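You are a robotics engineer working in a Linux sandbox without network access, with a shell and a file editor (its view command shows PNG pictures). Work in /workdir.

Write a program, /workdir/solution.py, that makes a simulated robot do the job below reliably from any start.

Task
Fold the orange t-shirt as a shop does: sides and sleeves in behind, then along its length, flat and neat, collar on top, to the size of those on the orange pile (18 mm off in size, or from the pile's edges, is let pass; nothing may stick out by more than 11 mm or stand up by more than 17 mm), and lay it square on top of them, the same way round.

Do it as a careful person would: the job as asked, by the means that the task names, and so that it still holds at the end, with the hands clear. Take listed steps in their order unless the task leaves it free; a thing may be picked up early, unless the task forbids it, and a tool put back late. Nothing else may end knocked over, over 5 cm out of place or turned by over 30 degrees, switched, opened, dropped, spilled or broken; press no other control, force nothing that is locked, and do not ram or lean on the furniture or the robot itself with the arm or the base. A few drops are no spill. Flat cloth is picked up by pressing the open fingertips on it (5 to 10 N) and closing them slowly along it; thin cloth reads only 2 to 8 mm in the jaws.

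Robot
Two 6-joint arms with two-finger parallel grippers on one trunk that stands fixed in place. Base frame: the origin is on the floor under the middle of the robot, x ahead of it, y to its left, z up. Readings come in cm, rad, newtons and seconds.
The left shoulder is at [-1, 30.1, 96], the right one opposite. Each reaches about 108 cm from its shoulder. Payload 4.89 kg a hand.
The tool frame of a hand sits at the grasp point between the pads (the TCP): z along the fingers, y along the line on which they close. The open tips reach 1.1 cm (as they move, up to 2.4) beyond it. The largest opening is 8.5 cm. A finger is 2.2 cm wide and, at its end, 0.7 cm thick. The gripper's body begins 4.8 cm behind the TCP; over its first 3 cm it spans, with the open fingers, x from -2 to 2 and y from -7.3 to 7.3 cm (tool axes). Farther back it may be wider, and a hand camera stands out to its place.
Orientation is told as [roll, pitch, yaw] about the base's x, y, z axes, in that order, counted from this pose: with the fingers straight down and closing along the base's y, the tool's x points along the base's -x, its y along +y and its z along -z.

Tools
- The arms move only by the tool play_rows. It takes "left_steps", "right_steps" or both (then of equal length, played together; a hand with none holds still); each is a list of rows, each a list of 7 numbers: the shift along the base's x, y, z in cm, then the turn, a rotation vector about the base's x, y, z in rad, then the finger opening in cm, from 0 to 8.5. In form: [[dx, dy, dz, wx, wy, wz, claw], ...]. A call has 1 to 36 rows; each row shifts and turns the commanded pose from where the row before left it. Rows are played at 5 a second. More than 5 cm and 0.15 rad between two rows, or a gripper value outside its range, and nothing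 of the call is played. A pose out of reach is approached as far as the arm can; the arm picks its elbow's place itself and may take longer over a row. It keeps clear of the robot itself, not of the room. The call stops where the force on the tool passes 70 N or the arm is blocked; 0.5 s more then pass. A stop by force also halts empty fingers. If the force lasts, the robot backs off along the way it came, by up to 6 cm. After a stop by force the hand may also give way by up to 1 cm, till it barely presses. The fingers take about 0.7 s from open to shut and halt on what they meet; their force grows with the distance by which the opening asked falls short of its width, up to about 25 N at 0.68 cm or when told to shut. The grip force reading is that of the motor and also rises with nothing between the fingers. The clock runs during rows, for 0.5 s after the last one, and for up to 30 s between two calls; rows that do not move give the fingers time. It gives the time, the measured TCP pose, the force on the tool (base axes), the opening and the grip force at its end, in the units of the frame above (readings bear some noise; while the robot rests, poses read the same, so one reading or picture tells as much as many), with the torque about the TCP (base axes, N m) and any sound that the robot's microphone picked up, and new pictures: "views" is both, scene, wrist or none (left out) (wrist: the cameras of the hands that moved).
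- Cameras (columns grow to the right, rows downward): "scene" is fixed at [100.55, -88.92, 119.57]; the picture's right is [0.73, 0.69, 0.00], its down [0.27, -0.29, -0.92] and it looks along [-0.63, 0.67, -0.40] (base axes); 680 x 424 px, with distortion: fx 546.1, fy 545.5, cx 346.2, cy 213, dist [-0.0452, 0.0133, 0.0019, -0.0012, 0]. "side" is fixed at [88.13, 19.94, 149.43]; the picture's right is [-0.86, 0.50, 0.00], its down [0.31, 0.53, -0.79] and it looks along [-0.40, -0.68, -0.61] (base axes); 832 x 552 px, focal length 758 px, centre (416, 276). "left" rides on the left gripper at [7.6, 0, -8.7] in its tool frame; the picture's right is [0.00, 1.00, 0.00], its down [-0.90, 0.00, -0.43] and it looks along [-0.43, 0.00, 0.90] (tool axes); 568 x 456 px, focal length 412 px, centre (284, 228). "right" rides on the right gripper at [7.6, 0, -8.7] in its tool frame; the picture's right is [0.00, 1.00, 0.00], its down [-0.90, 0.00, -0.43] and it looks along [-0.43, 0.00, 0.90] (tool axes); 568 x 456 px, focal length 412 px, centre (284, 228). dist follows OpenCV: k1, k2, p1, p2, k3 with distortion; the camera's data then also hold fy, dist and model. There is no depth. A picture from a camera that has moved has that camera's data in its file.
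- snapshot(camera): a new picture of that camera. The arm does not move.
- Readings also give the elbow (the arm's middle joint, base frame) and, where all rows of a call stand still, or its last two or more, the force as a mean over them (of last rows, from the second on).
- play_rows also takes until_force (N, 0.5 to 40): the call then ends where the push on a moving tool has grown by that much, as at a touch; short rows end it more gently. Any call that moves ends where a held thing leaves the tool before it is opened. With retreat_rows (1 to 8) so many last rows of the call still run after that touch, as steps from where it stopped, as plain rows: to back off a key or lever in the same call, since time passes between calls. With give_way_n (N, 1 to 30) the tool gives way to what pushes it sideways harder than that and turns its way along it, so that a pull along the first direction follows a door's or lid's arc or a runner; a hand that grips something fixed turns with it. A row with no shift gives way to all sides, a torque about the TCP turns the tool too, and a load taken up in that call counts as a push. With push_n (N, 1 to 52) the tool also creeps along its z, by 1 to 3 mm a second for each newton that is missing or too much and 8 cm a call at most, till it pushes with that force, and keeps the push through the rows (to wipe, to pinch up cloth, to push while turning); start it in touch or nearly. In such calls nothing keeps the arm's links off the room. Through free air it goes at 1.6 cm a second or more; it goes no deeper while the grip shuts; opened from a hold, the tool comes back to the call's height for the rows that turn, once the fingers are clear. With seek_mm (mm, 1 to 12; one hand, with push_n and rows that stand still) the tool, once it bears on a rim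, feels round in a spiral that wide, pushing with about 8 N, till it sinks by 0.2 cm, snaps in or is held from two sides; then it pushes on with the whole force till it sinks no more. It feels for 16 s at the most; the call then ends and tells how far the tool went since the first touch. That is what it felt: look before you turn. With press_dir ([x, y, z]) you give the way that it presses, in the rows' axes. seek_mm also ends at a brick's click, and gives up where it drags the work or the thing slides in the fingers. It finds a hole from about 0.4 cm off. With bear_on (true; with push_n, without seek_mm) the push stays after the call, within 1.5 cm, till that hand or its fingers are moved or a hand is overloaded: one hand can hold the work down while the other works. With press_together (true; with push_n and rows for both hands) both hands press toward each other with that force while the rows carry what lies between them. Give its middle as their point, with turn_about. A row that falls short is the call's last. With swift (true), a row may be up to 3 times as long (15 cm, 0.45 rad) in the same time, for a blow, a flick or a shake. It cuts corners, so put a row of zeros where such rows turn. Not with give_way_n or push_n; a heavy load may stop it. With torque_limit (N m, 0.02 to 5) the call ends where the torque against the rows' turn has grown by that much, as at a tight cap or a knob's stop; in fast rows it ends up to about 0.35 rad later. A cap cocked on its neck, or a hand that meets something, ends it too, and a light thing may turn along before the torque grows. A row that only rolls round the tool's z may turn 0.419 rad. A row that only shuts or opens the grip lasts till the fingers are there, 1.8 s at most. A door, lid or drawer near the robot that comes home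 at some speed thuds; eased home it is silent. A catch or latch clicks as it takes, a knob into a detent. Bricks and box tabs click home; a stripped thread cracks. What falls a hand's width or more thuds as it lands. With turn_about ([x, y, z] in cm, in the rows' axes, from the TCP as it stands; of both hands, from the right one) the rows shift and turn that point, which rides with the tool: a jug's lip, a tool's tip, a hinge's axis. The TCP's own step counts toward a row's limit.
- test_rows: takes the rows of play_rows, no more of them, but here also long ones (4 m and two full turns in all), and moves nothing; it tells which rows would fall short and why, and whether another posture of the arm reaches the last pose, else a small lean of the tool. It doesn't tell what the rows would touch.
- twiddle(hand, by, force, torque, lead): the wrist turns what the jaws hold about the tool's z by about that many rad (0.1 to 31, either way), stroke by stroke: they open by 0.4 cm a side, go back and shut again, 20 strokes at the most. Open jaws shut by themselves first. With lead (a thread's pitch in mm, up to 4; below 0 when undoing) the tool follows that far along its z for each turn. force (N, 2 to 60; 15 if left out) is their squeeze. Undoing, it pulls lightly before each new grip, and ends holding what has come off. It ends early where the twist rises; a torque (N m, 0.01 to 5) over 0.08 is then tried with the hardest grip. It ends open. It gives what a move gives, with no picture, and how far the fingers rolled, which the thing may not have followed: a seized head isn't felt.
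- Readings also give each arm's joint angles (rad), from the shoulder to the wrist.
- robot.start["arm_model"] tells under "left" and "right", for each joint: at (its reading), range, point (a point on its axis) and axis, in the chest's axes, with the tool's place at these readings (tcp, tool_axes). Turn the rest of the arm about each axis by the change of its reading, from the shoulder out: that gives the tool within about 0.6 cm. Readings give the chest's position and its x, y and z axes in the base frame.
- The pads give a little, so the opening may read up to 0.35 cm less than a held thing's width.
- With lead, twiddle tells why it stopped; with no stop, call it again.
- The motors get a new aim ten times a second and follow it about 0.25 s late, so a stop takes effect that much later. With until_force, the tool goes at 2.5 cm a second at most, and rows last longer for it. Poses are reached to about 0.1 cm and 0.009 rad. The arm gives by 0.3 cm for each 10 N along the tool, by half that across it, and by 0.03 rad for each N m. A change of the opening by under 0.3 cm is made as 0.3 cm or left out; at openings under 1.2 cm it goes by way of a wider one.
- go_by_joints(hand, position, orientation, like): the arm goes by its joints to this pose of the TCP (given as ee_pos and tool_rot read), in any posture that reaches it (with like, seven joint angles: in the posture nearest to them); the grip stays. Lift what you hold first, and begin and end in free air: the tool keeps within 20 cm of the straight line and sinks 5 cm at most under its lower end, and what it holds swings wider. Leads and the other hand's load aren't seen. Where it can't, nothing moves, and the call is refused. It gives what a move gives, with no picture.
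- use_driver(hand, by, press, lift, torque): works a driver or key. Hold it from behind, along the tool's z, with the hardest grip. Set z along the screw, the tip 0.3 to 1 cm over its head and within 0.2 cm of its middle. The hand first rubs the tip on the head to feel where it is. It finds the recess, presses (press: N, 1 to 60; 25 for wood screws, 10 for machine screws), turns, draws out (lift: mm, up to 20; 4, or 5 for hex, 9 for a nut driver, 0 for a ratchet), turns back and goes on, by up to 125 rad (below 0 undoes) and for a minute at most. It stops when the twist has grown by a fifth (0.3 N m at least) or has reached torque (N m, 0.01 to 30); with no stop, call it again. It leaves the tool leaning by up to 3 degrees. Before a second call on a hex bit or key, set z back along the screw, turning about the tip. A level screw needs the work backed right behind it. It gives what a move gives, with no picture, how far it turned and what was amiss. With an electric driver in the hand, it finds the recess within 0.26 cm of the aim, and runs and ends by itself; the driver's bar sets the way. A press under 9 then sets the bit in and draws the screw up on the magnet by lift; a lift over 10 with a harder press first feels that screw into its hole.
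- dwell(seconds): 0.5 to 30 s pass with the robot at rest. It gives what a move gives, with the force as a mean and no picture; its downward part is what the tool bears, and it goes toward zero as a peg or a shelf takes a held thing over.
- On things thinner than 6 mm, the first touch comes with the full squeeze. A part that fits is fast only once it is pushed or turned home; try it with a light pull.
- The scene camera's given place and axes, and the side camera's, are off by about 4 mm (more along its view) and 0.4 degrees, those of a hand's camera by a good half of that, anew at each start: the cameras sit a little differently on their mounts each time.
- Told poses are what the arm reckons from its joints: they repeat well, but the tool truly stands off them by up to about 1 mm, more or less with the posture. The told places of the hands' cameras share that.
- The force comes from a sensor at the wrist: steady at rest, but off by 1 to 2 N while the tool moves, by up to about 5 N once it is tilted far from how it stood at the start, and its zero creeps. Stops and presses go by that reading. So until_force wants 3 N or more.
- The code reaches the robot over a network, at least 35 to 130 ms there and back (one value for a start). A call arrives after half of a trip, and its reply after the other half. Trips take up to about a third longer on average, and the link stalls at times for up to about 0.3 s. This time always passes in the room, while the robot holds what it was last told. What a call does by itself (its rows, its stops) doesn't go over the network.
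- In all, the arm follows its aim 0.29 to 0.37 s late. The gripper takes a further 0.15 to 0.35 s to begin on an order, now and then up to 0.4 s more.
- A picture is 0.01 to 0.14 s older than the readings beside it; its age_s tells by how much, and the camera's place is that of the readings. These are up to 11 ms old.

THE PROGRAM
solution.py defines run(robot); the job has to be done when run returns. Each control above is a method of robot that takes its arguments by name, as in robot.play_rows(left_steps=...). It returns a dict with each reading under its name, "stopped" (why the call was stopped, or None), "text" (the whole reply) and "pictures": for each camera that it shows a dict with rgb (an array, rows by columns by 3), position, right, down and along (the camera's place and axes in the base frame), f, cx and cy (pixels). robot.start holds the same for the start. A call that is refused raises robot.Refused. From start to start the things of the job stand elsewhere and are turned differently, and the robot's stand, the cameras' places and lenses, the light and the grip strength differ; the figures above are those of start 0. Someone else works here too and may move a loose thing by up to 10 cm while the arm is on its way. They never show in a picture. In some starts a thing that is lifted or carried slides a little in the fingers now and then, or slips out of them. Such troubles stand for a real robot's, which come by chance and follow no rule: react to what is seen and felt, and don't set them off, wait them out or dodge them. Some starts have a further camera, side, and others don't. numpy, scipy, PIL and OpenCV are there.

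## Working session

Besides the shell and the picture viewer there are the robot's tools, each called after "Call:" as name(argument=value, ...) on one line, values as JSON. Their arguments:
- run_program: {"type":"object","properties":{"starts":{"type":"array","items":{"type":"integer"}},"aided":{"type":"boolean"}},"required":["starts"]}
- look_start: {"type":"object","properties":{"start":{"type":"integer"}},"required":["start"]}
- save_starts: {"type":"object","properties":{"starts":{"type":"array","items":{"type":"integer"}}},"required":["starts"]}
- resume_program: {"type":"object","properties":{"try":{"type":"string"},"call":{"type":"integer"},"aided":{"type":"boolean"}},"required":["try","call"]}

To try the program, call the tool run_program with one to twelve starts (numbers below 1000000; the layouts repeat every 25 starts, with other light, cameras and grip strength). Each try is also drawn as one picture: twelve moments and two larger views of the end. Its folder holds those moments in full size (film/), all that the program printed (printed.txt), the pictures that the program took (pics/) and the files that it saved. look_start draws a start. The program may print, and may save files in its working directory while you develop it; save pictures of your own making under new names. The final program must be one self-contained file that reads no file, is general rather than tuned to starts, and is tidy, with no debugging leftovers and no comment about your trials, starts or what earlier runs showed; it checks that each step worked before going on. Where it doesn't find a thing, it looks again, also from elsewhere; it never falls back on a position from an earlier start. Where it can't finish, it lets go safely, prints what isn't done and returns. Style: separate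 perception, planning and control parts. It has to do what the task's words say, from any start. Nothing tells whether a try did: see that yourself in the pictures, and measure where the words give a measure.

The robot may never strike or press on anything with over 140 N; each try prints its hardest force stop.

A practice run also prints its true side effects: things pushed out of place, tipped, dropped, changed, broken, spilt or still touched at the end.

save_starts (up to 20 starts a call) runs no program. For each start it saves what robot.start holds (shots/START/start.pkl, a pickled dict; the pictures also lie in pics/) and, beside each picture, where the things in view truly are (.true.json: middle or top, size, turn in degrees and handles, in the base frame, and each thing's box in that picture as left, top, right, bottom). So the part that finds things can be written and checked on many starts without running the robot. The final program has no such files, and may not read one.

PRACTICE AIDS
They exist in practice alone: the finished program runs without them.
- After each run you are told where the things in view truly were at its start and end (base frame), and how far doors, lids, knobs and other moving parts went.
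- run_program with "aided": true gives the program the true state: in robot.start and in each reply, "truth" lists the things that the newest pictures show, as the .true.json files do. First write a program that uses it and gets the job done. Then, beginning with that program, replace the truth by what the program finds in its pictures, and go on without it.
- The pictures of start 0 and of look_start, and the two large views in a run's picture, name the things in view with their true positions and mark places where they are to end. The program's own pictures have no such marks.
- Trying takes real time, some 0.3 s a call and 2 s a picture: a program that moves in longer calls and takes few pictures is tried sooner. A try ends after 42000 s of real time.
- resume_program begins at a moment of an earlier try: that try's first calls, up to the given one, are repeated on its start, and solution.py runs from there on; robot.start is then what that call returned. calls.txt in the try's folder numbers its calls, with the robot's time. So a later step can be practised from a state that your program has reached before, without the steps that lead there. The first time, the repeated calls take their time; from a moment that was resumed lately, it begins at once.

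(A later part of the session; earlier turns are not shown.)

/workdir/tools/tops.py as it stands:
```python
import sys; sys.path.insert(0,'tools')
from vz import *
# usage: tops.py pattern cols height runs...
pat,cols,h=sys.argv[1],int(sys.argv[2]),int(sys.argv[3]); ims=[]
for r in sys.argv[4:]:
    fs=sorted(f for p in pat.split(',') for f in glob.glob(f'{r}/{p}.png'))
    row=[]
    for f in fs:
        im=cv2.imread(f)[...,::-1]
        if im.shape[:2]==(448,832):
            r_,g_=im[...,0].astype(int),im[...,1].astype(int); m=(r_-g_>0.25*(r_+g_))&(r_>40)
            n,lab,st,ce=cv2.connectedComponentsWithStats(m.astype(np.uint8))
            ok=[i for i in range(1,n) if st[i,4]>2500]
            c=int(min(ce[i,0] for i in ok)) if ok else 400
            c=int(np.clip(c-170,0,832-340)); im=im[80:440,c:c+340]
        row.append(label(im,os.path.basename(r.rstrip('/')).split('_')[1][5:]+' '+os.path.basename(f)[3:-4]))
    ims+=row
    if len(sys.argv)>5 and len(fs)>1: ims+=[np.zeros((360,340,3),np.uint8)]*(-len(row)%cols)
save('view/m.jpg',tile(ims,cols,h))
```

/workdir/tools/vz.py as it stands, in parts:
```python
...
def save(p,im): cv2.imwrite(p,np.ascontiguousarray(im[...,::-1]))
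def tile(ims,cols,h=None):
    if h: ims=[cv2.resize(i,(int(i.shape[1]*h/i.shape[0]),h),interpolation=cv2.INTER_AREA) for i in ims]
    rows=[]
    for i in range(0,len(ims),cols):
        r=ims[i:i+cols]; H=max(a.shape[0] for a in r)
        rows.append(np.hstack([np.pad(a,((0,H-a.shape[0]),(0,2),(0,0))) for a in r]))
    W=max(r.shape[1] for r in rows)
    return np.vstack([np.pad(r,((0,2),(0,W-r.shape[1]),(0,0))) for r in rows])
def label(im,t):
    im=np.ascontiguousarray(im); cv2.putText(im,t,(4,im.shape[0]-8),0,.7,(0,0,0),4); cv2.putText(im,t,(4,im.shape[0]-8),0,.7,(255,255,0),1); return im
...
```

```bash
cd /workdir && for s in 1 4 3 17 8 0; do echo "== $s"; grep -E "LOOK|MOVE|FOLD|edge" runs/010_start$s/log.txt | sed 's/face_up/fu/; s/creased/cr/' | awk '{printf "%s%s", $0, (/^MOVE/? " ":"\n")}' | cut -c1-170; tail -1 runs/010_start$s/log.txt | cut -c1-60; done; python3 tools/tops.py 'top*' 9 230 runs/010_start{1,4,3,17,8,0}
```

```text
== 1
  LOOK 1 survey flat 0.44 cr 0.527 area 311 fu False
MOVE string end [48.5 55.7] drag [0. 1.] cost 0.0   LOOK 2 string flat 0.636 cr 0.799 area 740 fu None
MOVE ends end [38.5  1.7] drag [-1.  0.] cost -0.5   LOOK 3 ends flat 0.597 cr 0.75 area 683 fu None
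MOVE string end [48.5 55.7] drag [0. 1.] cost 0.0   LOOK 4 string flat 0.539 cr 0.693 area 578 fu None
MOVE ends end [38.5  1.7] drag [-1.  0.] cost -0.5   LOOK 5 ends flat 0.701 cr 0.883 area 1104 fu None
MOVE side end [76.  22.7] drag [0.94 0.34] cost 1.5   LOOK 6 side flat 0.706 cr 0.839 area 1158 fu True
MOVE side end [83.5 16.7] drag [1. 0.] cost 0.5   LOOK 7 side flat 0.705 cr 0.869 area 1119 fu None
MOVE side end [83.5 16.7] drag [1. 0.] cost 0.5   LOOK 8 side flat 0.72 cr 0.872 area 1138 fu None
MOVE side end [76.  22.7] drag [0.94 0.34] cost 1.5   LOOK 9 side flat 0.735 cr 0.848 area 1227 fu None
  LOOK 9 side flat 0.735 creased 0.848 area 1227 face_up Non
== 4
  LOOK 1 survey flat 0.427 cr 0.525 area 303 fu None
MOVE string end [40.5 48.3] drag [0. 1.] cost 0.0   LOOK 2 string flat 0.554 cr 0.623 area 528 fu None
MOVE ends end [35.5  9.3] drag [-1.  0.] cost -0.5   LOOK 3 ends flat 0.662 cr 0.923 area 1060 fu None
MOVE side end [73.  15.3] drag [0.94 0.34] cost 1.1   LOOK 4 side flat 0.785 cr 0.924 area 1414 fu None
MOVE side end [73.  15.3] drag [0.94 0.34] cost 1.1   LOOK 5 side flat 0.942 cr 0.959 area 1688 fu True
MOVE side end [30.5 15.3] drag [-0.98  0.17] cost 1.2   LOOK 6 side flat 0.901 cr 0.925 area 1685 fu False
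MOVE side end [30.5 15.3] drag [-0.98  0.17] cost 1.2   LOOK 7 side flat 0.908 cr 0.931 area 1702 fu False
MOVE side end [30.5 15.3] drag [-0.98  0.17] cost 1.2   LOOK 8 side flat 0.912 cr 0.927 area 1719 fu False
MOVE side end [30.5 15.3] drag [-0.98  0.17] cost 1.2   LOOK 9 side flat 0.871 cr 0.922 area 1635 fu False
  LOOK 9 side flat 0.871 creased 0.922 area 1635 face_up Fal
== 3
  LOOK 1 survey flat 0.434 cr 0.525 area 318 fu None
MOVE string end [ 68.2 -16.2] drag [ 0. -1.] cost 0.0   LOOK 2 string flat 0.569 cr 0.62 area 514 fu None
MOVE string end [ 68.2 -16.2] drag [ 0. -1.] cost 0.0   LOOK 3 string flat 0.548 cr 0.646 area 553 fu None
MOVE ends end [38.2  4.8] drag [-1.  0.] cost -0.5   LOOK 4 ends flat 0.569 cr 0.747 area 680 fu None
MOVE string end [ 68.2 -16.2] drag [ 0. -1.] cost 0.0   LOOK 5 string flat 0.501 cr 0.683 area 594 fu None
MOVE ends end [38.2  4.8] drag [-1.  0.] cost -0.5   LOOK 6 ends flat 0.654 cr 0.895 area 952 fu None
MOVE side end [35.8  7.8] drag [-1.  0.] cost 2.0   LOOK 7 side flat 0.723 cr 0.906 area 1099 fu True
MOVE side end [85.8 13.8] drag [ 0.98 -0.17] cost 0.7   LOOK 8 side flat 0.866 cr 0.917 area 1520 fu False
MOVE cuffs end [38.2  7.8] drag [-1.  0.] cost -0.5   LOOK 9 cuffs flat 0.783 cr 0.933 area 1404 fu None
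  LOOK 9 cuffs flat 0.783 creased 0.933 area 1404 face_up No
== 17
  LOOK 1 survey flat 0.432 cr 0.564 area 307 fu None
MOVE string end [ 68.  -17.3] drag [ 0. -1.] cost 0.0   LOOK 2 string flat 0.57 cr 0.64 area 518 fu None
MOVE string end [ 68.  -17.3] drag [ 0. -1.] cost 0.0   LOOK 3 string flat 0.549 cr 0.619 area 517 fu None
MOVE ends end [40.5 -2.3] drag [-1.  0.] cost -0.2   LOOK 4 ends flat 0.665 cr 0.842 area 878 fu None
MOVE side end [40.5 15.7] drag [-1.  0.] cost 2.7   LOOK 5 side flat 0.557 cr 0.678 area 641 fu None
MOVE string end [ 68.  -17.3] drag [ 0. -1.] cost 0.0   LOOK 6 string flat 0.59 cr 0.748 area 716 fu None
MOVE ends end [40.5 -2.3] drag [-1.  0.] cost -0.2   LOOK 7 ends flat 0.714 cr 0.943 area 1121 fu None
MOVE side end [40.5 15.7] drag [-1.  0.] cost 2.7   LOOK 8 side flat 0.748 cr 0.912 area 1258 fu None
MOVE side end [40.5 15.7] drag [-1.  0.] cost 2.7   LOOK 9 side flat 0.887 cr 0.917 area 1590 fu False
  LOOK 9 side flat 0.887 creased 0.917 area 1590 face_up Fal
== 8
  LOOK 1 survey flat 0.422 cr 0.555 area 284 fu None
MOVE string end [40.8 54.3] drag [0. 1.] cost 0.0   LOOK 2 string flat 0.577 cr 0.666 area 571 fu None
MOVE ends end [33.2 27.3] drag [-0.98  0.17] cost -0.3   LOOK 3 ends flat 0.65 cr 0.903 area 1022 fu None
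MOVE side end [70.8 30.3] drag [0.94 0.34] cost 2.2   LOOK 4 side flat 0.822 cr 0.933 area 1443 fu False
MOVE side end [30.8 27.3] drag [-0.98  0.17] cost 2.5   LOOK 5 side flat 0.86 cr 0.93 area 1560 fu False
MOVE side end [30.8 27.3] drag [-0.98  0.17] cost 2.5   LOOK 6 side flat 0.854 cr 0.922 area 1564 fu False
MOVE side end [30.8 27.3] drag [-0.98  0.17] cost 2.5   LOOK 7 side flat 0.853 cr 0.924 area 1558 fu False
MOVE side end [30.8 27.3] drag [-0.98  0.17] cost 2.5   LOOK 8 side flat 0.857 cr 0.922 area 1569 fu False
MOVE side end [30.8 27.3] drag [-0.98  0.17] cost 2.5   LOOK 9 side flat 0.852 cr 0.921 area 1551 fu False
  LOOK 9 side flat 0.852 creased 0.921 area 1551 face_up Fal
== 0
  LOOK 1 survey flat 0.418 cr 0.562 area 315 fu None
MOVE string end [65.8 -1.9] drag [0. 1.] cost 0.0   LOOK 2 string flat 0.587 cr 0.645 area 579 fu None
MOVE ends end [ 90.8 -22.9] drag [0.98 0.17] cost 0.7   LOOK 3 ends flat 0.648 cr 0.845 area 1014 fu None
MOVE hem end [ 50.8 -13.9] drag [-1.  0.] cost 3.9   LOOK 4 hem flat 0.913 cr 0.931 area 1621 fu True
MOVE side end [ 93.2 -19.9] drag [ 0.94 -0.34] cost 10.4   LOOK 5 side flat 0.919 cr 0.937 area 1638 fu True
MOVE side end [ 93.2 -19.9] drag [ 0.94 -0.34] cost 10.4   LOOK 6 side flat 0.888 cr 0.944 area 1600 fu False
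MOVE side end [ 48.2 -16.9] drag [-1.  0.] cost 7.9   LOOK 7 side flat 0.919 cr 0.925 area 1697 fu False
FOLD {'left': (array([ 96.8, -15. ]), array([65.3, -5.9])), 'right': (array([ 74.7, -42.3]), array([ 69.4, -40.7]))}
#85 [1781s] t=222.7 n=9   L[95.2,-14.0,86.0] [1.03,-0.24,-1.
```

View /workdir/view/m.jpg

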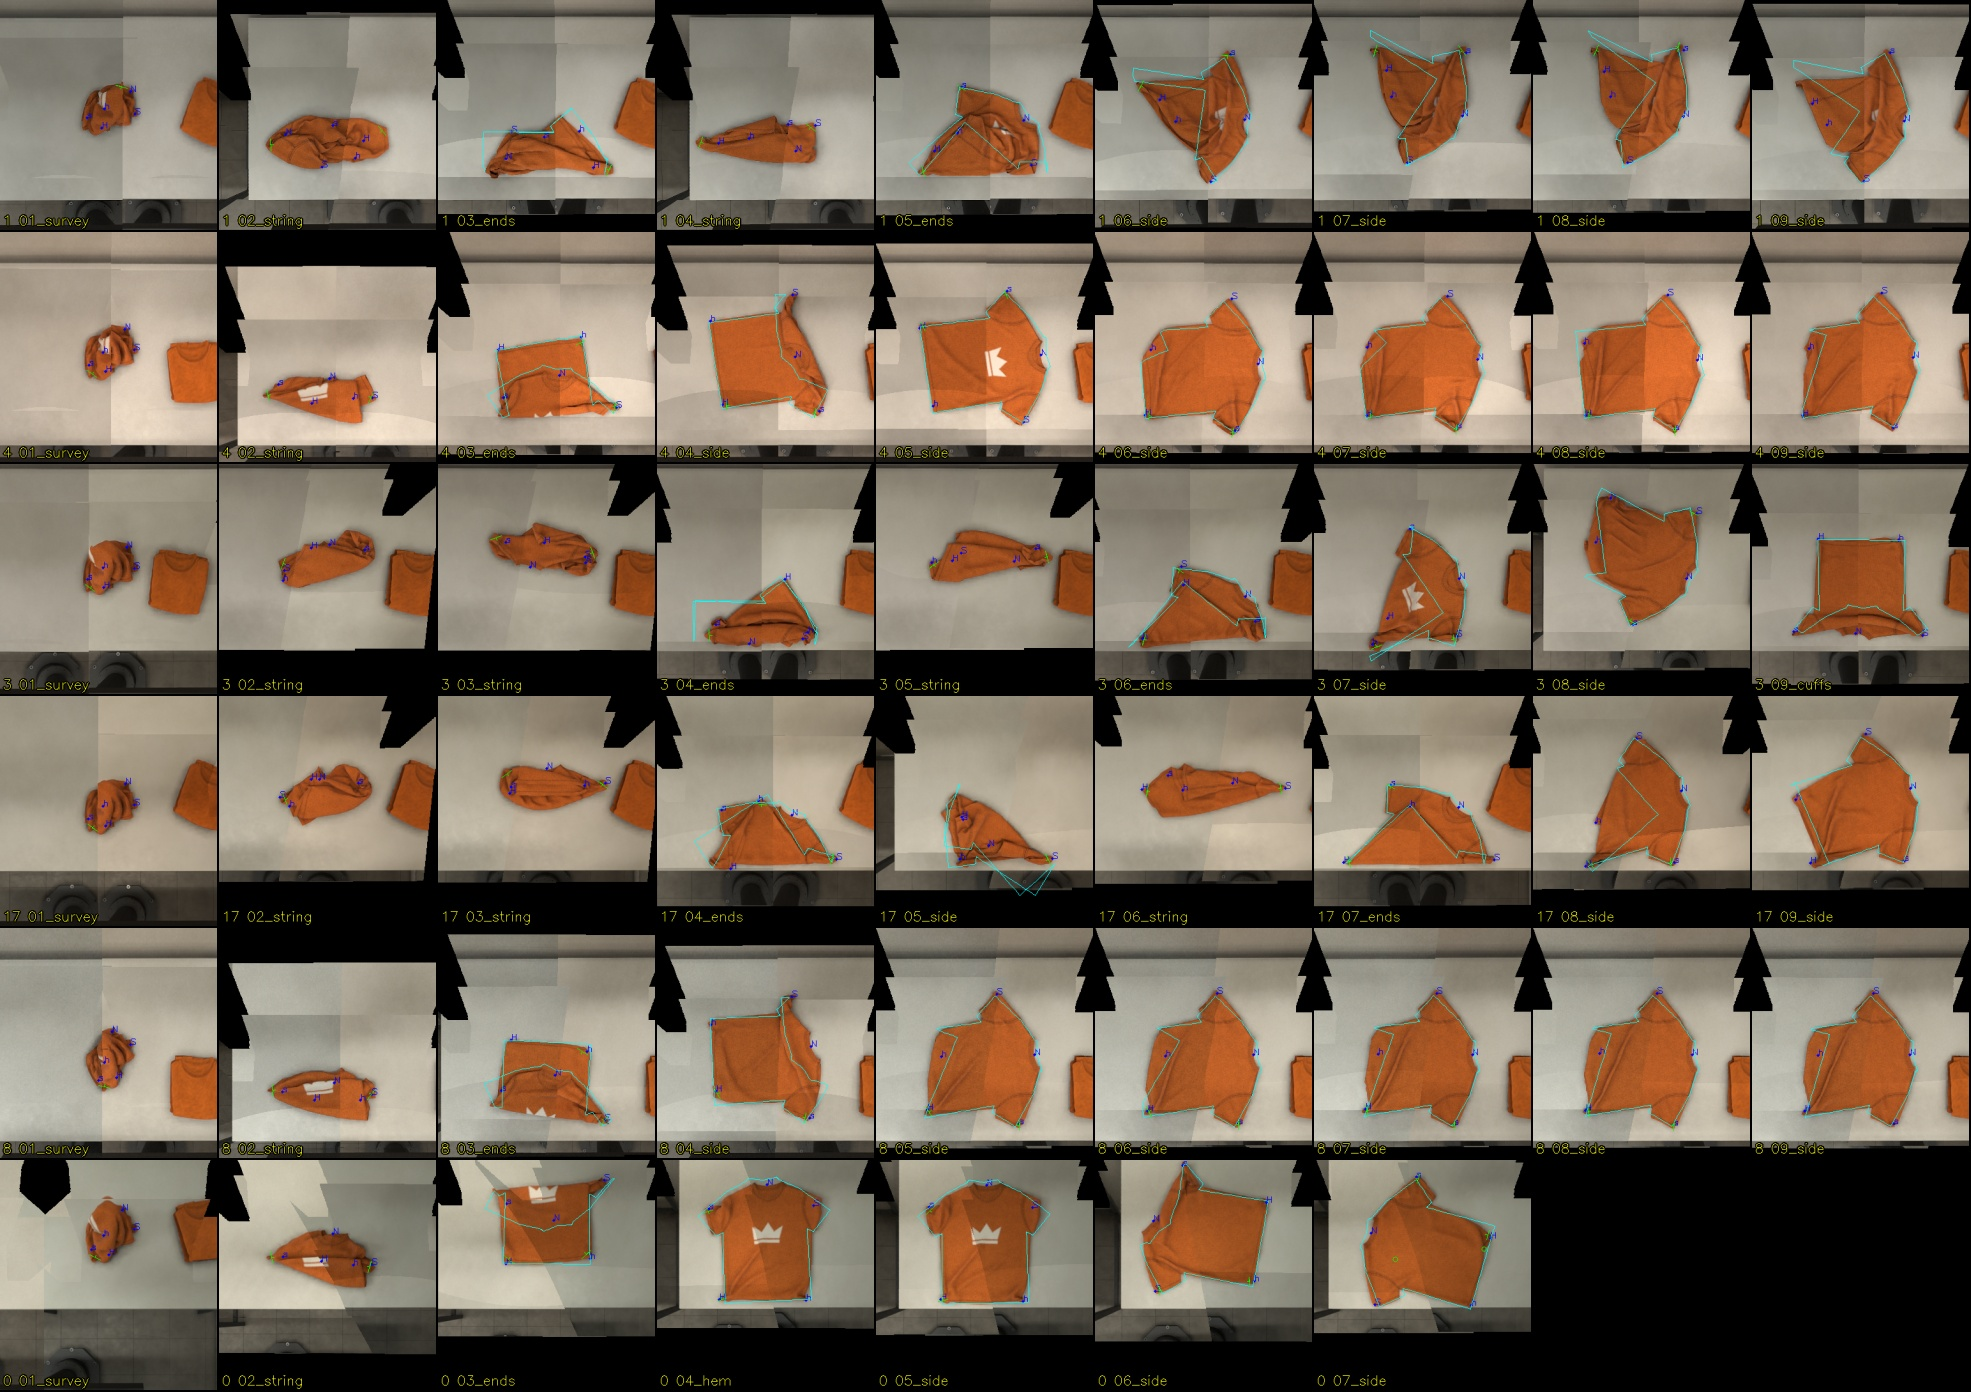

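```bash
cd /workdir && cat > tools/zoom.py <<'E'
import sys,glob; sys.path.insert(0,'tools')
from vz import *
# zoom.py cols size half_cm files...
cols,size,half=int(sys.argv[1]),int(sys.argv[2]),int(float(sys.argv[3])*4); ims=[]
for f in sys.argv[4:]:
    if not os.path.exists(f): continue
    im=np.pad(cv2.imread(f)[...,::-1],((200,200),(200,200),(0,0)))
    r,g=im[...,0].astype(int),im[...,1].astype(int); m=(r-g>0.25*(r+g))&(r>40)
    n,lab,st,ce=cv2.connectedComponentsWithStats(cv2.morphologyEx(m.astype(np.uint8),cv2.MORPH_CLOSE,np.ones((5,5)))); ok=[i for i in range(1,n) if st[i,4]>2500]
    if not ok: continue
    i=min(ok,key=lambda i:ce[i,0]); cx,cy=st[i,0]+st[i,2]//2,st[i,1]+st[i,3]//2
    c=cv2.resize(im[cy-half:cy+half,cx-half:cx+half],(size,size),interpolation=cv2.INTER_CUBIC if size>2*half else cv2.INTER_AREA)
    ims.append(label(c,f.split('/')[-2].split('start')[1]+' '+os.path.basename(f)[3:-4]))
save('view/m.jpg',tile(ims,cols))
E
python3 tools/zoom.py 3 520 30 runs/010_start0/top04* runs/010_start0/top07* runs/010_start4/top05* runs/010_start4/top07* runs/010_start1/top05* runs/010_start17/top07*; grep -A14 "MOVE hem" runs/010_start0/log.txt | grep -v snap | cut -c1-220; grep -B0 -A12 "FOLD" runs/010_start0/log.txt | cut -c1-220; grep -h "^#11[01]" runs/010_start*/log.txt | cut -c1-40
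```

```text
MOVE hem end [ 50.8 -13.9] drag [-1.  0.] cost 3.9
#35 [741s] t=81.3 n=12   L[65.2,-7.4,76.4] [-0.0,0.0,-0.68] F[-0.2,-0.1,0.6] o4.59 g0.4 R[67.2,-37.9,76.5] [-0.0,-0.0,0.75] F[-0.1,-0.4,0.4] o4.59 g0.6
#36 [752s] t=82.6 n=3 {'push_n': 6.0}  L[65.2,-7.4,76.4] [-0.01,-0.0,-0.69] F[-0.8,0.8,6.2] o4.62 g0.7 R[67.2,-37.9,76.4] [0.0,-0.0,0.75] F[-0.7,-1.0,7.4] o4.62 g1.1
#37 [855s] t=90.8 n=6   L[65.2,-7.5,76.6] [-0.01,-0.0,-0.69] F[0.1,-1.9,5.2] o0.41 g24.6 R[67.2,-37.9,76.7] [-0.0,0.0,0.75] F[0.1,2.1,6.5] o0.37 g7.3
#38 [908s] t=95.4 n=19   L[99.9,1.9,124.6] [1.28,-0.39,-1.86] F[-1.1,0.4,0.4] o0.41 g25.1 R[100.2,-28.9,125.5] [-0.84,-0.11,1.62] F[-1.0,-0.2,-0.6] o0.31 g5.7
#39 [922s] t=96.7 n=3 {'until_force': 3.5}  L[99.9,3.0,124.5] [1.28,-0.4,-1.86] F[-1.5,-1.3,0.9] o0.41 g25.0 R[100.2,-30.0,125.6] [-0.84,-0.11,1.62] F[-0.6,1.4,0.0] o0.31 g5.8
#40 [975s] t=101.9 n=22   L[50.6,2.1,77.7] [0.0,0.0,-1.57] F[0.4,-2.3,0.2] o0.37 g24.9 R[50.7,-29.9,77.7] [-0.0,0.0,1.57] F[1.0,2.0,-0.1] o0.31 g5.6
#41 [995s] t=105.0 n=9   L[48.8,2.2,86.8] [0.01,0.0,-1.57] F[-0.1,-0.1,-0.5] o3.16 g0.1 R[48.8,-29.9,86.8] [-0.0,0.0,1.57] F[0.2,0.2,-0.5] o3.2 g0.1
#42 [997s] t=108.8 n=15   L[59.4,1.1,121.8] [-0.0,0.2,0.0] F[-0.3,-0.6,-0.7] o8.53 g0.1 R[66.7,-28.9,123.1] [0.0,0.33,-0.0] F[0.7,-0.2,-0.7] o8.53 g0.0
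#45 [999s] t=110.2 n=3   L[64.0,1.2,122.8] [-0.0,0.04,0.0] F[-0.2,-0.4,0.1] o8.53 g0.1 R[70.2,-28.9,124.0] [0.0,0.14,0.0] F[0.6,0.1,-0.5] o8.53 g0.0
  truth 4 hem {'own_corners': [[49.6, 4.4, 74.4], [49.3, -29.4, 74.6], [86.2, -32.5, 74.1], [85.0, 8.6, 74.9]], 'neck': [94.5, -14.3, 74.2], 'top_z': 77.4, 'lies_open': 0.88}
FOLD {'left': (array([ 96.8, -15. ]), array([65.3, -5.9])), 'right': (array([ 74.7, -42.3]), array([ 69.4, -40.7]))}
#82 [1649s] t=209.3 n=20   L[95.1,-14.0,77.3] [1.04,-0.24,-1.99] F[-1.9,1.7,7.2] o3.6 g0.0 R[74.7,-42.3,76.6] [0.0,0.0,1.29] F[0.0,0.2,0.0] o3.64 g0.0
#83 [1663s] t=210.6 n=3 {'push_n': 6.0}  L[95.1,-14.0,77.3] [1.04,-0.24,-1.99] F[-1.4,1.8,7.1] o3.6 g0.0 R[74.8,-42.3,76.5] [0.0,0.0,1.29] F[-0.5,0.1,7.7] o3.67 g1.1
#84 [1745s] t=218.8 n=6   L[95.1,-14.0,77.1] [1.03,-0.24,-1.99] F[-1.0,1.8,1.5] o0.0 g19.9 R[74.8,-42.2,76.7] [0.0,-0.0,1.29] F[-1.8,0.9,8.5] o0.44 g3.6
#85 [1781s] t=222.7 n=9   L[95.2,-14.0,86.0] [1.03,-0.24,-1.99] F[-1.1,1.5,1.8] o5.03 g0.0 R[74.7,-42.3,85.4] [0.0,-0.01,1.29] F[0.2,0.0,-0.4] o4.96 g0.0
#110 snap right
#110 snap left
#111 snap right
#110 [2296s] t=287.8 n=3   L[52.9,22.8,1
#111 snap left
#110 snap right
```

View /workdir/view/m.jpg

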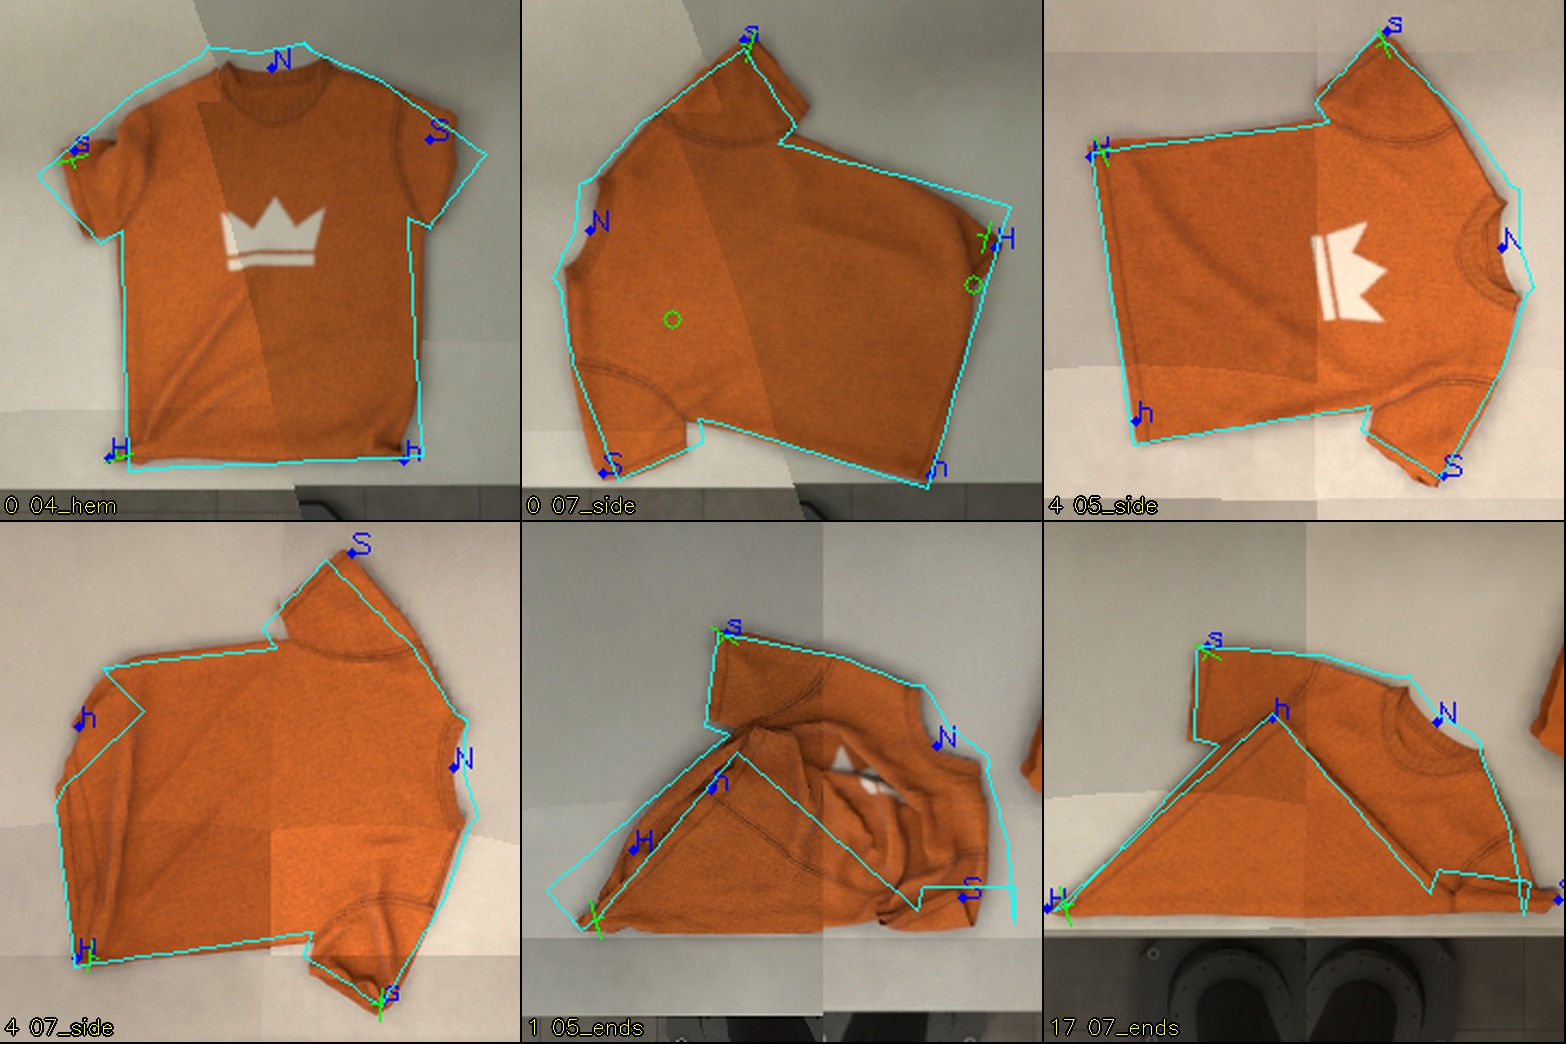

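```bash
cd /workdir && python3 - <<'E'
import re,glob
for r in ['008_start1','010_start4','010_start8','010_start3']:
    L=[l for l in open(f'runs/{r}/log.txt') if l.startswith('#') and 'snap' not in l]
    print(r)
    for i,l in enumerate(L):
        if 'push_n' in l:
            t=lambda l:float(re.search(r't=([\d.]+)',l)[1]); g=lambda l:re.findall(r'F\[[^\]]*?([-\d.]+)\] o([\d.]+) g([\d.]+)',l)
            print('  push',round(t(l)-t(L[i-1]),1),g(l),'close',round(t(L[i+1])-t(l),1),re.search(r'n=\d+',L[i+1])[0],g(L[i+1]),'later',[x[1:] for x in g(L[i+2])])
E
sed -n 1,30p runs/010_start4/calls.txt | cut -c1-200; grep -n "ws =" -A3 runs/008_start1/solution.py
```

```text
008_start1
  push 1.5 [('3.8', '3.65', '0.3'), ('6.4', '3.69', '1.4')] close 3.4 n=6 [('2.6', '0.23', '41.0'), ('5.9', '0.27', '41.1')] later [('0.23', '41.6'), ('0.23', '40.2')]
  push 1.5 [('5.8', '3.65', '0.0'), ('5.4', '3.69', '0.8')] close 4.3 n=6 [('5.1', '0.19', '41.0'), ('5.1', '0.3', '40.8')] later [('0.19', '40.6'), ('0.3', '40.7')]
  push 1.4 [('7.0', '3.65', '1.0')] close 3.6 n=6 [('5.6', '0.15', '41.4')] later [('0.15', '40.9')]
  push 1.4 [('6.0', '3.65', '0.7')] close 3.3 n=6 [('4.7', '0.27', '40.5')] later [('0.27', '40.8')]
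  push 1.4 [('6.7', '3.65', '0.7')] close 7.8 n=6 [('6.6', '0.3', '4.9')] later [('0.3', '5.5')]
  push 1.4 [('5.0', '3.65', '0.5')] close 7.9 n=6 [('6.4', '0.68', '4.7')] later [('0.42', '40.4')]
  push 1.5 [('5.0', '3.65', '0.6'), ('3.7', '3.61', '0.6')] close 12.8 n=6 [('3.4', '0.15', '39.2'), ('2.8', '0.27', '6.9')] later [('0.15', '38.9'), ('0.27', '7.3')]
010_start4
  push 1.4 [('6.5', '4.67', '0.7')] close 4.2 n=6 [('2.9', '0.56', '20.4')] later [('0.51', '20.7')]
  push 1.4 [('3.1', '4.64', '0.2'), ('6.5', '4.67', '1.5')] close 8.1 n=6 [('3.4', '0.72', '8.8'), ('7.0', '0.51', '3.5')] later [('0.72', '7.9'), ('0.48', '3.2')]
  push 1.4 [('8.6', '3.68', '1.5'), ('7.1', '4.64', '0.4')] close 7.8 n=6 [('8.4', '0.51', '4.1'), ('9.5', '0.61', '3.6')] later [('0.45', '2.5'), ('0.61', '2.8')]
  push 1.3 [('7.1', '3.65', '0.6'), ('4.7', '3.68', '0.2')] close 8.3 n=6 [('8.6', '0.4', '1.9'), ('6.0', '0.61', '2.1')] later [('0.24', '20.6'), ('0.24', '20.8')]
  push 1.4 [('8.4', '3.65', '1.6'), ('6.9', '3.65', '0.3')] close 7.9 n=6 [('7.4', '0.48', '2.2'), ('7.5', '0.61', '3.0')] later [('0.24', '20.7'), ('0.32', '20.5')]
  push 1.4 [('6.2', '3.68', '0.3'), ('5.5', '3.65', '0.2')] close 8.0 n=6 [('5.9', '0.51', '3.6'), ('5.6', '0.45', '2.2')] later [('0.32', '20.4'), ('0.29', '20.8')]
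  push 1.4 [('6.4', '3.65', '0.9'), ('5.3', '3.6', '0.5')] close 8.0 n=6 [('3.8', '0.4', '2.6'), ('3.2', '0.45', '2.9')] later [('0.35', '2.5'), ('0.29', '20.8')]
  push 1.4 [('5.3', '3.65', '0.6'), ('5.2', '3.65', '0.5')] close 5.1 n=6 [('4.0', '0.24', '20.6'), ('5.8', '0.24', '21.3')] later [('0.24', '20.7'), ('0.24', '20.6')]
010_start8
  push 1.4 [('5.7', '4.68', '1.2')] close 7.6 n=6 [('5.6', '0.65', '14.1')] later [('0.61', '12.4')]
  push 1.4 [('5.8', '4.64', '1.2'), ('4.8', '4.64', '1.0')] close 8.3 n=6 [('5.4', '0.61', '12.9'), ('5.4', '0.43', '24.7')] later [('0.61', '12.5'), ('0.4', '25.0')]
  push 1.4 [('5.3', '4.61', '0.4'), ('6.5', '4.61', '0.3')] close 8.5 n=6 [('4.5', '0.65', '6.7'), ('6.1', '0.47', '6.2')] later [('0.47', '25.1'), ('0.47', '6.1')]
  push 1.4 [('6.2', '4.64', '0.9'), ('8.2', '3.71', '1.0')] close 7.7 n=6 [('38.3', '0.4', '25.3'), ('3.4', '0.4', '3.7')] later [('0.4', '25.0'), ('0.36', '3.5')]
  push 1.4 [('6.2', '4.68', '1.1'), ('7.5', '3.67', '0.8')] close 7.9 n=6 [('3.0', '0.36', '24.9'), ('7.2', '0.4', '5.2')] later [('0.36', '24.7'), ('0.36', '3.8')]
  push 1.4 [('4.3', '4.61', '0.2'), ('6.8', '3.64', '0.4')] close 7.7 n=6 [('0.2', '0.43', '4.6'), ('7.1', '0.36', '5.6')] later [('0.43', '4.2'), ('0.36', '5.2')]
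  push 1.4 [('4.9', '4.64', '0.4'), ('6.5', '3.67', '0.8')] close 7.7 n=6 [('-0.3', '0.36', '24.9'), ('7.2', '0.43', '5.3')] later [('0.36', '25.4'), ('0.36', '4.4')]
  push 1.3 [('5.4', '4.68', '0.8'), ('6.5', '3.6', '0.6')] close 8.4 n=6 [('1.5', '0.36', '23.8'), ('7.3', '0.32', '8.3')] later [('0.36', '24.8'), ('0.32', '7.6')]
010_start3
  push 1.3 [('5.7', '4.64', '0.8')] close 7.5 n=6 [('5.0', '0.74', '20.1')] later [('0.7', '18.1')]
  push 1.4 [('5.6', '4.68', '1.2')] close 7.9 n=6 [('5.5', '0.47', '7.3')] later [('0.43', '5.8')]
  push 1.3 [('5.2', '4.64', '0.2'), ('4.0', '4.64', '0.6')] close 8.1 n=6 [('6.9', '0.66', '10.6'), ('3.4', '0.82', '35.5')] later [('0.62', '8.6'), ('0.74', '34.8')]
  push 1.3 [('5.9', '4.64', '0.1')] close 8.5 n=6 [('4.0', '0.43', '38.0')] later [('0.43', '37.6')]
  push 1.4 [('4.7', '4.64', '0.5'), ('6.6', '4.68', '0.8')] close 8.2 n=6 [('4.9', '0.43', '8.0'), ('6.1', '0.43', '7.4')] later [('0.39', '6.6'), ('0.39', '6.2')]
  push 1.3 [('4.1', '4.6', '0.1'), ('6.6', '3.59', '0.8')] close 7.7 n=6 [('3.2', '0.55', '27.5'), ('6.4', '0.39', '11.9')] later [('0.51', '26.2'), ('0.35', '10.7')]
  push 1.3 [('4.8', '4.64', '0.6'), ('4.7', '3.59', '0.2')] close 8.2 n=6 [('4.7', '0.74', '16.4'), ('3.4', '0.55', '7.6')] later [('0.66', '13.1'), ('0.55', '6.8')]
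  push 1.3 [('7.4', '3.63', '0.5'), ('5.2', '3.63', '0.1')] close 8.6 n=6 [('6.0', '0.43', '4.1'), ('6.1', '0.43', '5.8')] later [('0.27', '37.4'), ('0.43', '5.0')]
1 2.6 s play_rows
2 2.6 s snapshot
3 2.7 s snapshot
4 4.3 s play_rows
5 4.4 s snapshot
6 4.5 s snapshot
7 6.7 s play_rows
8 6.8 s snapshot
9 9.5 s play_rows
10 13.3 s play_rows
11 14.7 s play_rows
12 18.9 s play_rows
13 22.7 s play_rows
14 27.9 s play_rows
15 31.0 s play_rows
16 34.8 s play_rows
17 34.9 s snapshot
18 35.0 s snapshot
19 36.4 s play_rows
20 36.4 s snapshot
21 36.5 s snapshot
22 41.0 s play_rows
23 42.4 s play_rows
24 50.5 s play_rows
25 54.4 s play_rows
26 57.4 s play_rows
27 61.6 s play_rows
28 64.8 s play_rows
29 68.6 s play_rows
30 68.7 s snapshot
239:        rows = {}
240-        for hand, route in routes.items():
241-            poses = []
242-            for t in times:
--
377:        a = s.arms; routes = {}; yaws = {}
378-        for h, (xy, closing) in targets.items():
379-            a.grip[h] = opening
380-            yaws[h] = yaw = s.yaw_for(h, closing, prefer)
--
388:        ws = [*np.arange(opening - 0.7, 1.25, -0.7), 0, 0, 0]
389-        rise = np.diff([tip_reach(w) for w in [opening, opening, *ws[:-1]]])
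390-        a.play({h: [[0.03 * (-1) ** i, 0, dz, 0, 0, 0, w] for i, (w, dz) in enumerate(zip(ws, rise))] for h in targets})
391-        if pics:
--
396:        a = s.arms; rows = {}
397-        for h in hands:
398-            f = a.turn(h).apply(-UP); b = np.zeros(3) if back is None else at_height(back, 0)
399-            rows[h] = [[0, 0, 0.02, 0, 0, 0, opening]] * 4 + [[*(b - f * k + UP * u), 0, 0, 0, opening] for k, u in ((.7, 0), (1.5, .2), (2, 1), (1, 3))]
```

```bash
cd /workdir && ls && wc -l dev/*.py && cat dev/a_geom.py dev/b_percep.py
```

```text
__pycache__
build.sh
dev
old
pics
runs
shots
solution.py
start0
tools
view
   82 dev/a_geom.py
  194 dev/b2_shape.py
  111 dev/b_percep.py
  213 dev/c_control.py
   95 dev/d_job.py
   15 dev/e1.py
    5 dev/e2.py
  138 dev/e3.py
   54 dev/e4.py
   74 dev/e5.py
   24 dev/e6.py
   61 dev/e7.py
  111 dev/job0.py
  120 dev/job1.py
   41 dev/lib0.py
  257 dev/p_plan.py
   84 dev/x_debug.py
 1679 total
"""Unfolds a heaped t-shirt, folds it as a shop does and lays it on the pile.

Lengths are in cm and angles in rad, in the robot's base frame.
"""
import functools
import itertools
from dataclasses import dataclass

import cv2
import numpy as np
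from scipy import ndimage, optimize
from scipy.spatial.transform import Rotation

HANDS = ("left", "right")
SIDE = {"left": 1, "right": -1}
UP = np.array([0.0, 0.0, 1.0])


class Mishap(Exception):
    """A step did not go as it should."""


# ---------------------------------------------------------------- geometry
def unit(v):
    v = np.asarray(v, float)
    return v / np.maximum(np.linalg.norm(v, axis=-1, keepdims=True), 1e-9)


def normal_of(v):
    """The plane vector turned a quarter turn to the left."""
    return np.array([-v[1], v[0]])


def heading(angle):
    return np.stack([np.cos(angle), np.sin(angle)], -1)


def angle_of(v):
    return np.arctan2(v[..., 1], v[..., 0])


def wrap(angle, period=2 * np.pi):
    return (angle + period / 2) % period - period / 2


def distance(a, b):
    return np.linalg.norm(np.asarray(a) - b, axis=-1)


def at_height(xy, z):
    xy = np.asarray(xy, float)[..., :2]
    return np.concatenate([xy, np.broadcast_to(z, xy.shape[:-1])[..., None]], -1)


class Frame:
    """A place and a direction on the table: v runs along `up`, u to the left of it."""

    def __init__(self, origin, up):
        self.origin, self.up = np.array(origin, float), unit(up)
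        self.side = normal_of(self.up)

    def direction(self, uv):
        uv = np.asarray(uv, float)
        return uv[..., :1] * self.side + uv[..., 1:] * self.up

    def world(self, uv):
        return self.origin + self.direction(uv)

    def local(self, xy):
        offset = np.asarray(xy, float) - self.origin
        return np.stack([offset @ self.side, offset @ self.up], -1)


@dataclass
class Box:
    """A rectangle round the origin of a frame: width along u, length along v."""
    frame: Frame
    size: np.ndarray

    def outside(self, xy):
        """How far points lie outside it, below zero inside."""
        return (np.abs(self.frame.local(xy)) - self.size / 2).max(-1)


# ---------------------------------------------------------------- perception
CELL = 0.25
MAP_X, MAP_Y = (12.0, 124.0), (-112.0, 96.0)
MAP_SHAPE = (int((MAP_X[1] - MAP_X[0]) / CELL), int((MAP_Y[1] - MAP_Y[0]) / CELL))


def cell_to_xy(rows, cols):
    return np.stack([MAP_X[1] - np.asarray(rows) * CELL, MAP_Y[1] - np.asarray(cols) * CELL], -1)


def xy_to_cell(xy):
    xy = np.asarray(xy, float)
    return (MAP_X[1] - xy[..., 0]) / CELL, (MAP_Y[1] - xy[..., 1]) / CELL


MAP_XY = cell_to_xy(*np.indices(MAP_SHAPE))


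def project(picture, points):
    offset = np.asarray(points, float) - picture["position"]
    depth = np.maximum(offset @ picture["along"], 1e-3)
    u = picture["f"] * (offset @ picture["right"]) / depth + picture["cx"]
    v = picture["f"] * (offset @ picture["down"]) / depth + picture["cy"]
    return np.stack([u, v], -1) - 0.5


def clear_of_fingers(picture):
    """The pixels of a hand camera that the open fingers don't cover."""
    height, width = picture["rgb"].shape[:2]
    clear = np.ones((height, width), np.uint8)
    outline = np.array([(-0.32, 0.125), (-0.44, 0.125), (-0.8, 0.45), (-0.8, 0.7), (-0.44, 0.7), (-0.305, 0.3)])
    for side in (1, -1):
        corners = outline * (side, 1) * picture["f"] + (picture["cx"], picture["cy"])
        cv2.fillPoly(clear, [corners.astype(np.int32)], 0)
    clear[:2] = clear[-2:] = clear[:, :2] = clear[:, -2:] = 0
    return clear


def flatten(picture, z):
    """A hand camera's picture laid on the level plane z, and how steeply it sees each cell."""
    points = np.dstack([MAP_XY, np.full(MAP_SHAPE, z)])
    pixels = np.clip(project(picture, points), -10, 2000).astype(np.float32)
    rgb = cv2.remap(np.asarray(picture["rgb"]), pixels, None, cv2.INTER_LINEAR)
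    seen = cv2.remap(clear_of_fingers(picture), pixels, None, cv2.INTER_NEAREST)
    offset = picture["position"] - points
    return rgb, seen * offset[..., 2] / np.linalg.norm(offset, axis=-1)


def orange(rgb):
    r, g, b = np.moveaxis(cv2.GaussianBlur(rgb, (0, 0), 0.6).astype(np.float32), -1, 0)
    return (r - g > 0.17 * (r + g)) & (r - b > 0.3 * (r + b)) & (r > 28)


def disc(radius):
    size = 2 * int(round(radius / CELL)) + 1
    return cv2.getStructuringElement(cv2.MORPH_ELLIPSE, (size, size))


def grown(mask, radius):
    change = cv2.dilate if radius > 0 else cv2.erode
    return change(mask.astype(np.uint8), disc(abs(radius))) > 0


class TopView:
    """The table from above, joined from hand-camera pictures."""

    def __init__(self, pictures, z):
        self.pictures = pictures
        layers, steepness = map(np.array, zip(*(flatten(p, z) for p in pictures)))
        best = steepness.argmax(0)
        self.rgb = np.take_along_axis(layers, best[None, ..., None], 0)[0]
        self.seen = steepness.max(0) > 0
        self.rgb[~self.seen] = 0
        self.orange = orange(self.rgb) & self.seen
        self.pale = self.seen & (self.rgb[..., 2] > 0.6 * self.rgb[..., 0])

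    def blobs(self, least_area=40.0):
        labels, count = ndimage.label(grown(grown(self.orange, 0.3), -0.3))
        masks = [labels == i + 1 for i in range(count) if (labels == i + 1).sum() * CELL ** 2 > least_area]
        return [ndimage.binary_fill_holes(m) for m in sorted(masks, key=np.sum, reverse=True)]


def points_of(mask):
    return MAP_XY[mask]


def table_bounds(view, inside):
    """Near, far and left edge of the light table top round a place on it."""
    grey = cv2.GaussianBlur(view.rgb.astype(np.float32).mean(2), (0, 0), 1.0)
    usable = grown(view.seen & ~grown(view.orange, 3), -1)
    row, col = (int(c) for c in xy_to_cell(inside))

    def edge(image, ok, start, step, lane):
        level = np.log(image[:, lane] + 5)
        drop = level - np.roll(level, -6 * step, 0)
        valid = ok[:, lane] & np.roll(ok[:, lane], -6 * step, 0)
        score = np.array([np.median(d[v]) if v.sum() > 30 else 0 for d, v in zip(drop, valid)])
        index = np.arange(start, len(score) - 7 if step > 0 else 7, step)
        hits = np.flatnonzero(score[index] > 0.12)
        if not len(hits):
            return None
        near = index[hits[0]:hits[0] + 8]
        return near[score[near].argmax()] + 3 * step

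    lane = slice(max(col - 120, 0), col + 80)
    near, far = edge(grey, usable, row, 1, lane), edge(grey, usable, row, -1, lane)
    left = edge(grey.T, usable.T, col, -1, slice(row - 60, row + 80))
    return (None if near is None else MAP_X[1] - near * CELL, None if far is None else MAP_X[1] - far * CELL,
            None if left is None else MAP_Y[1] - left * CELL)
```

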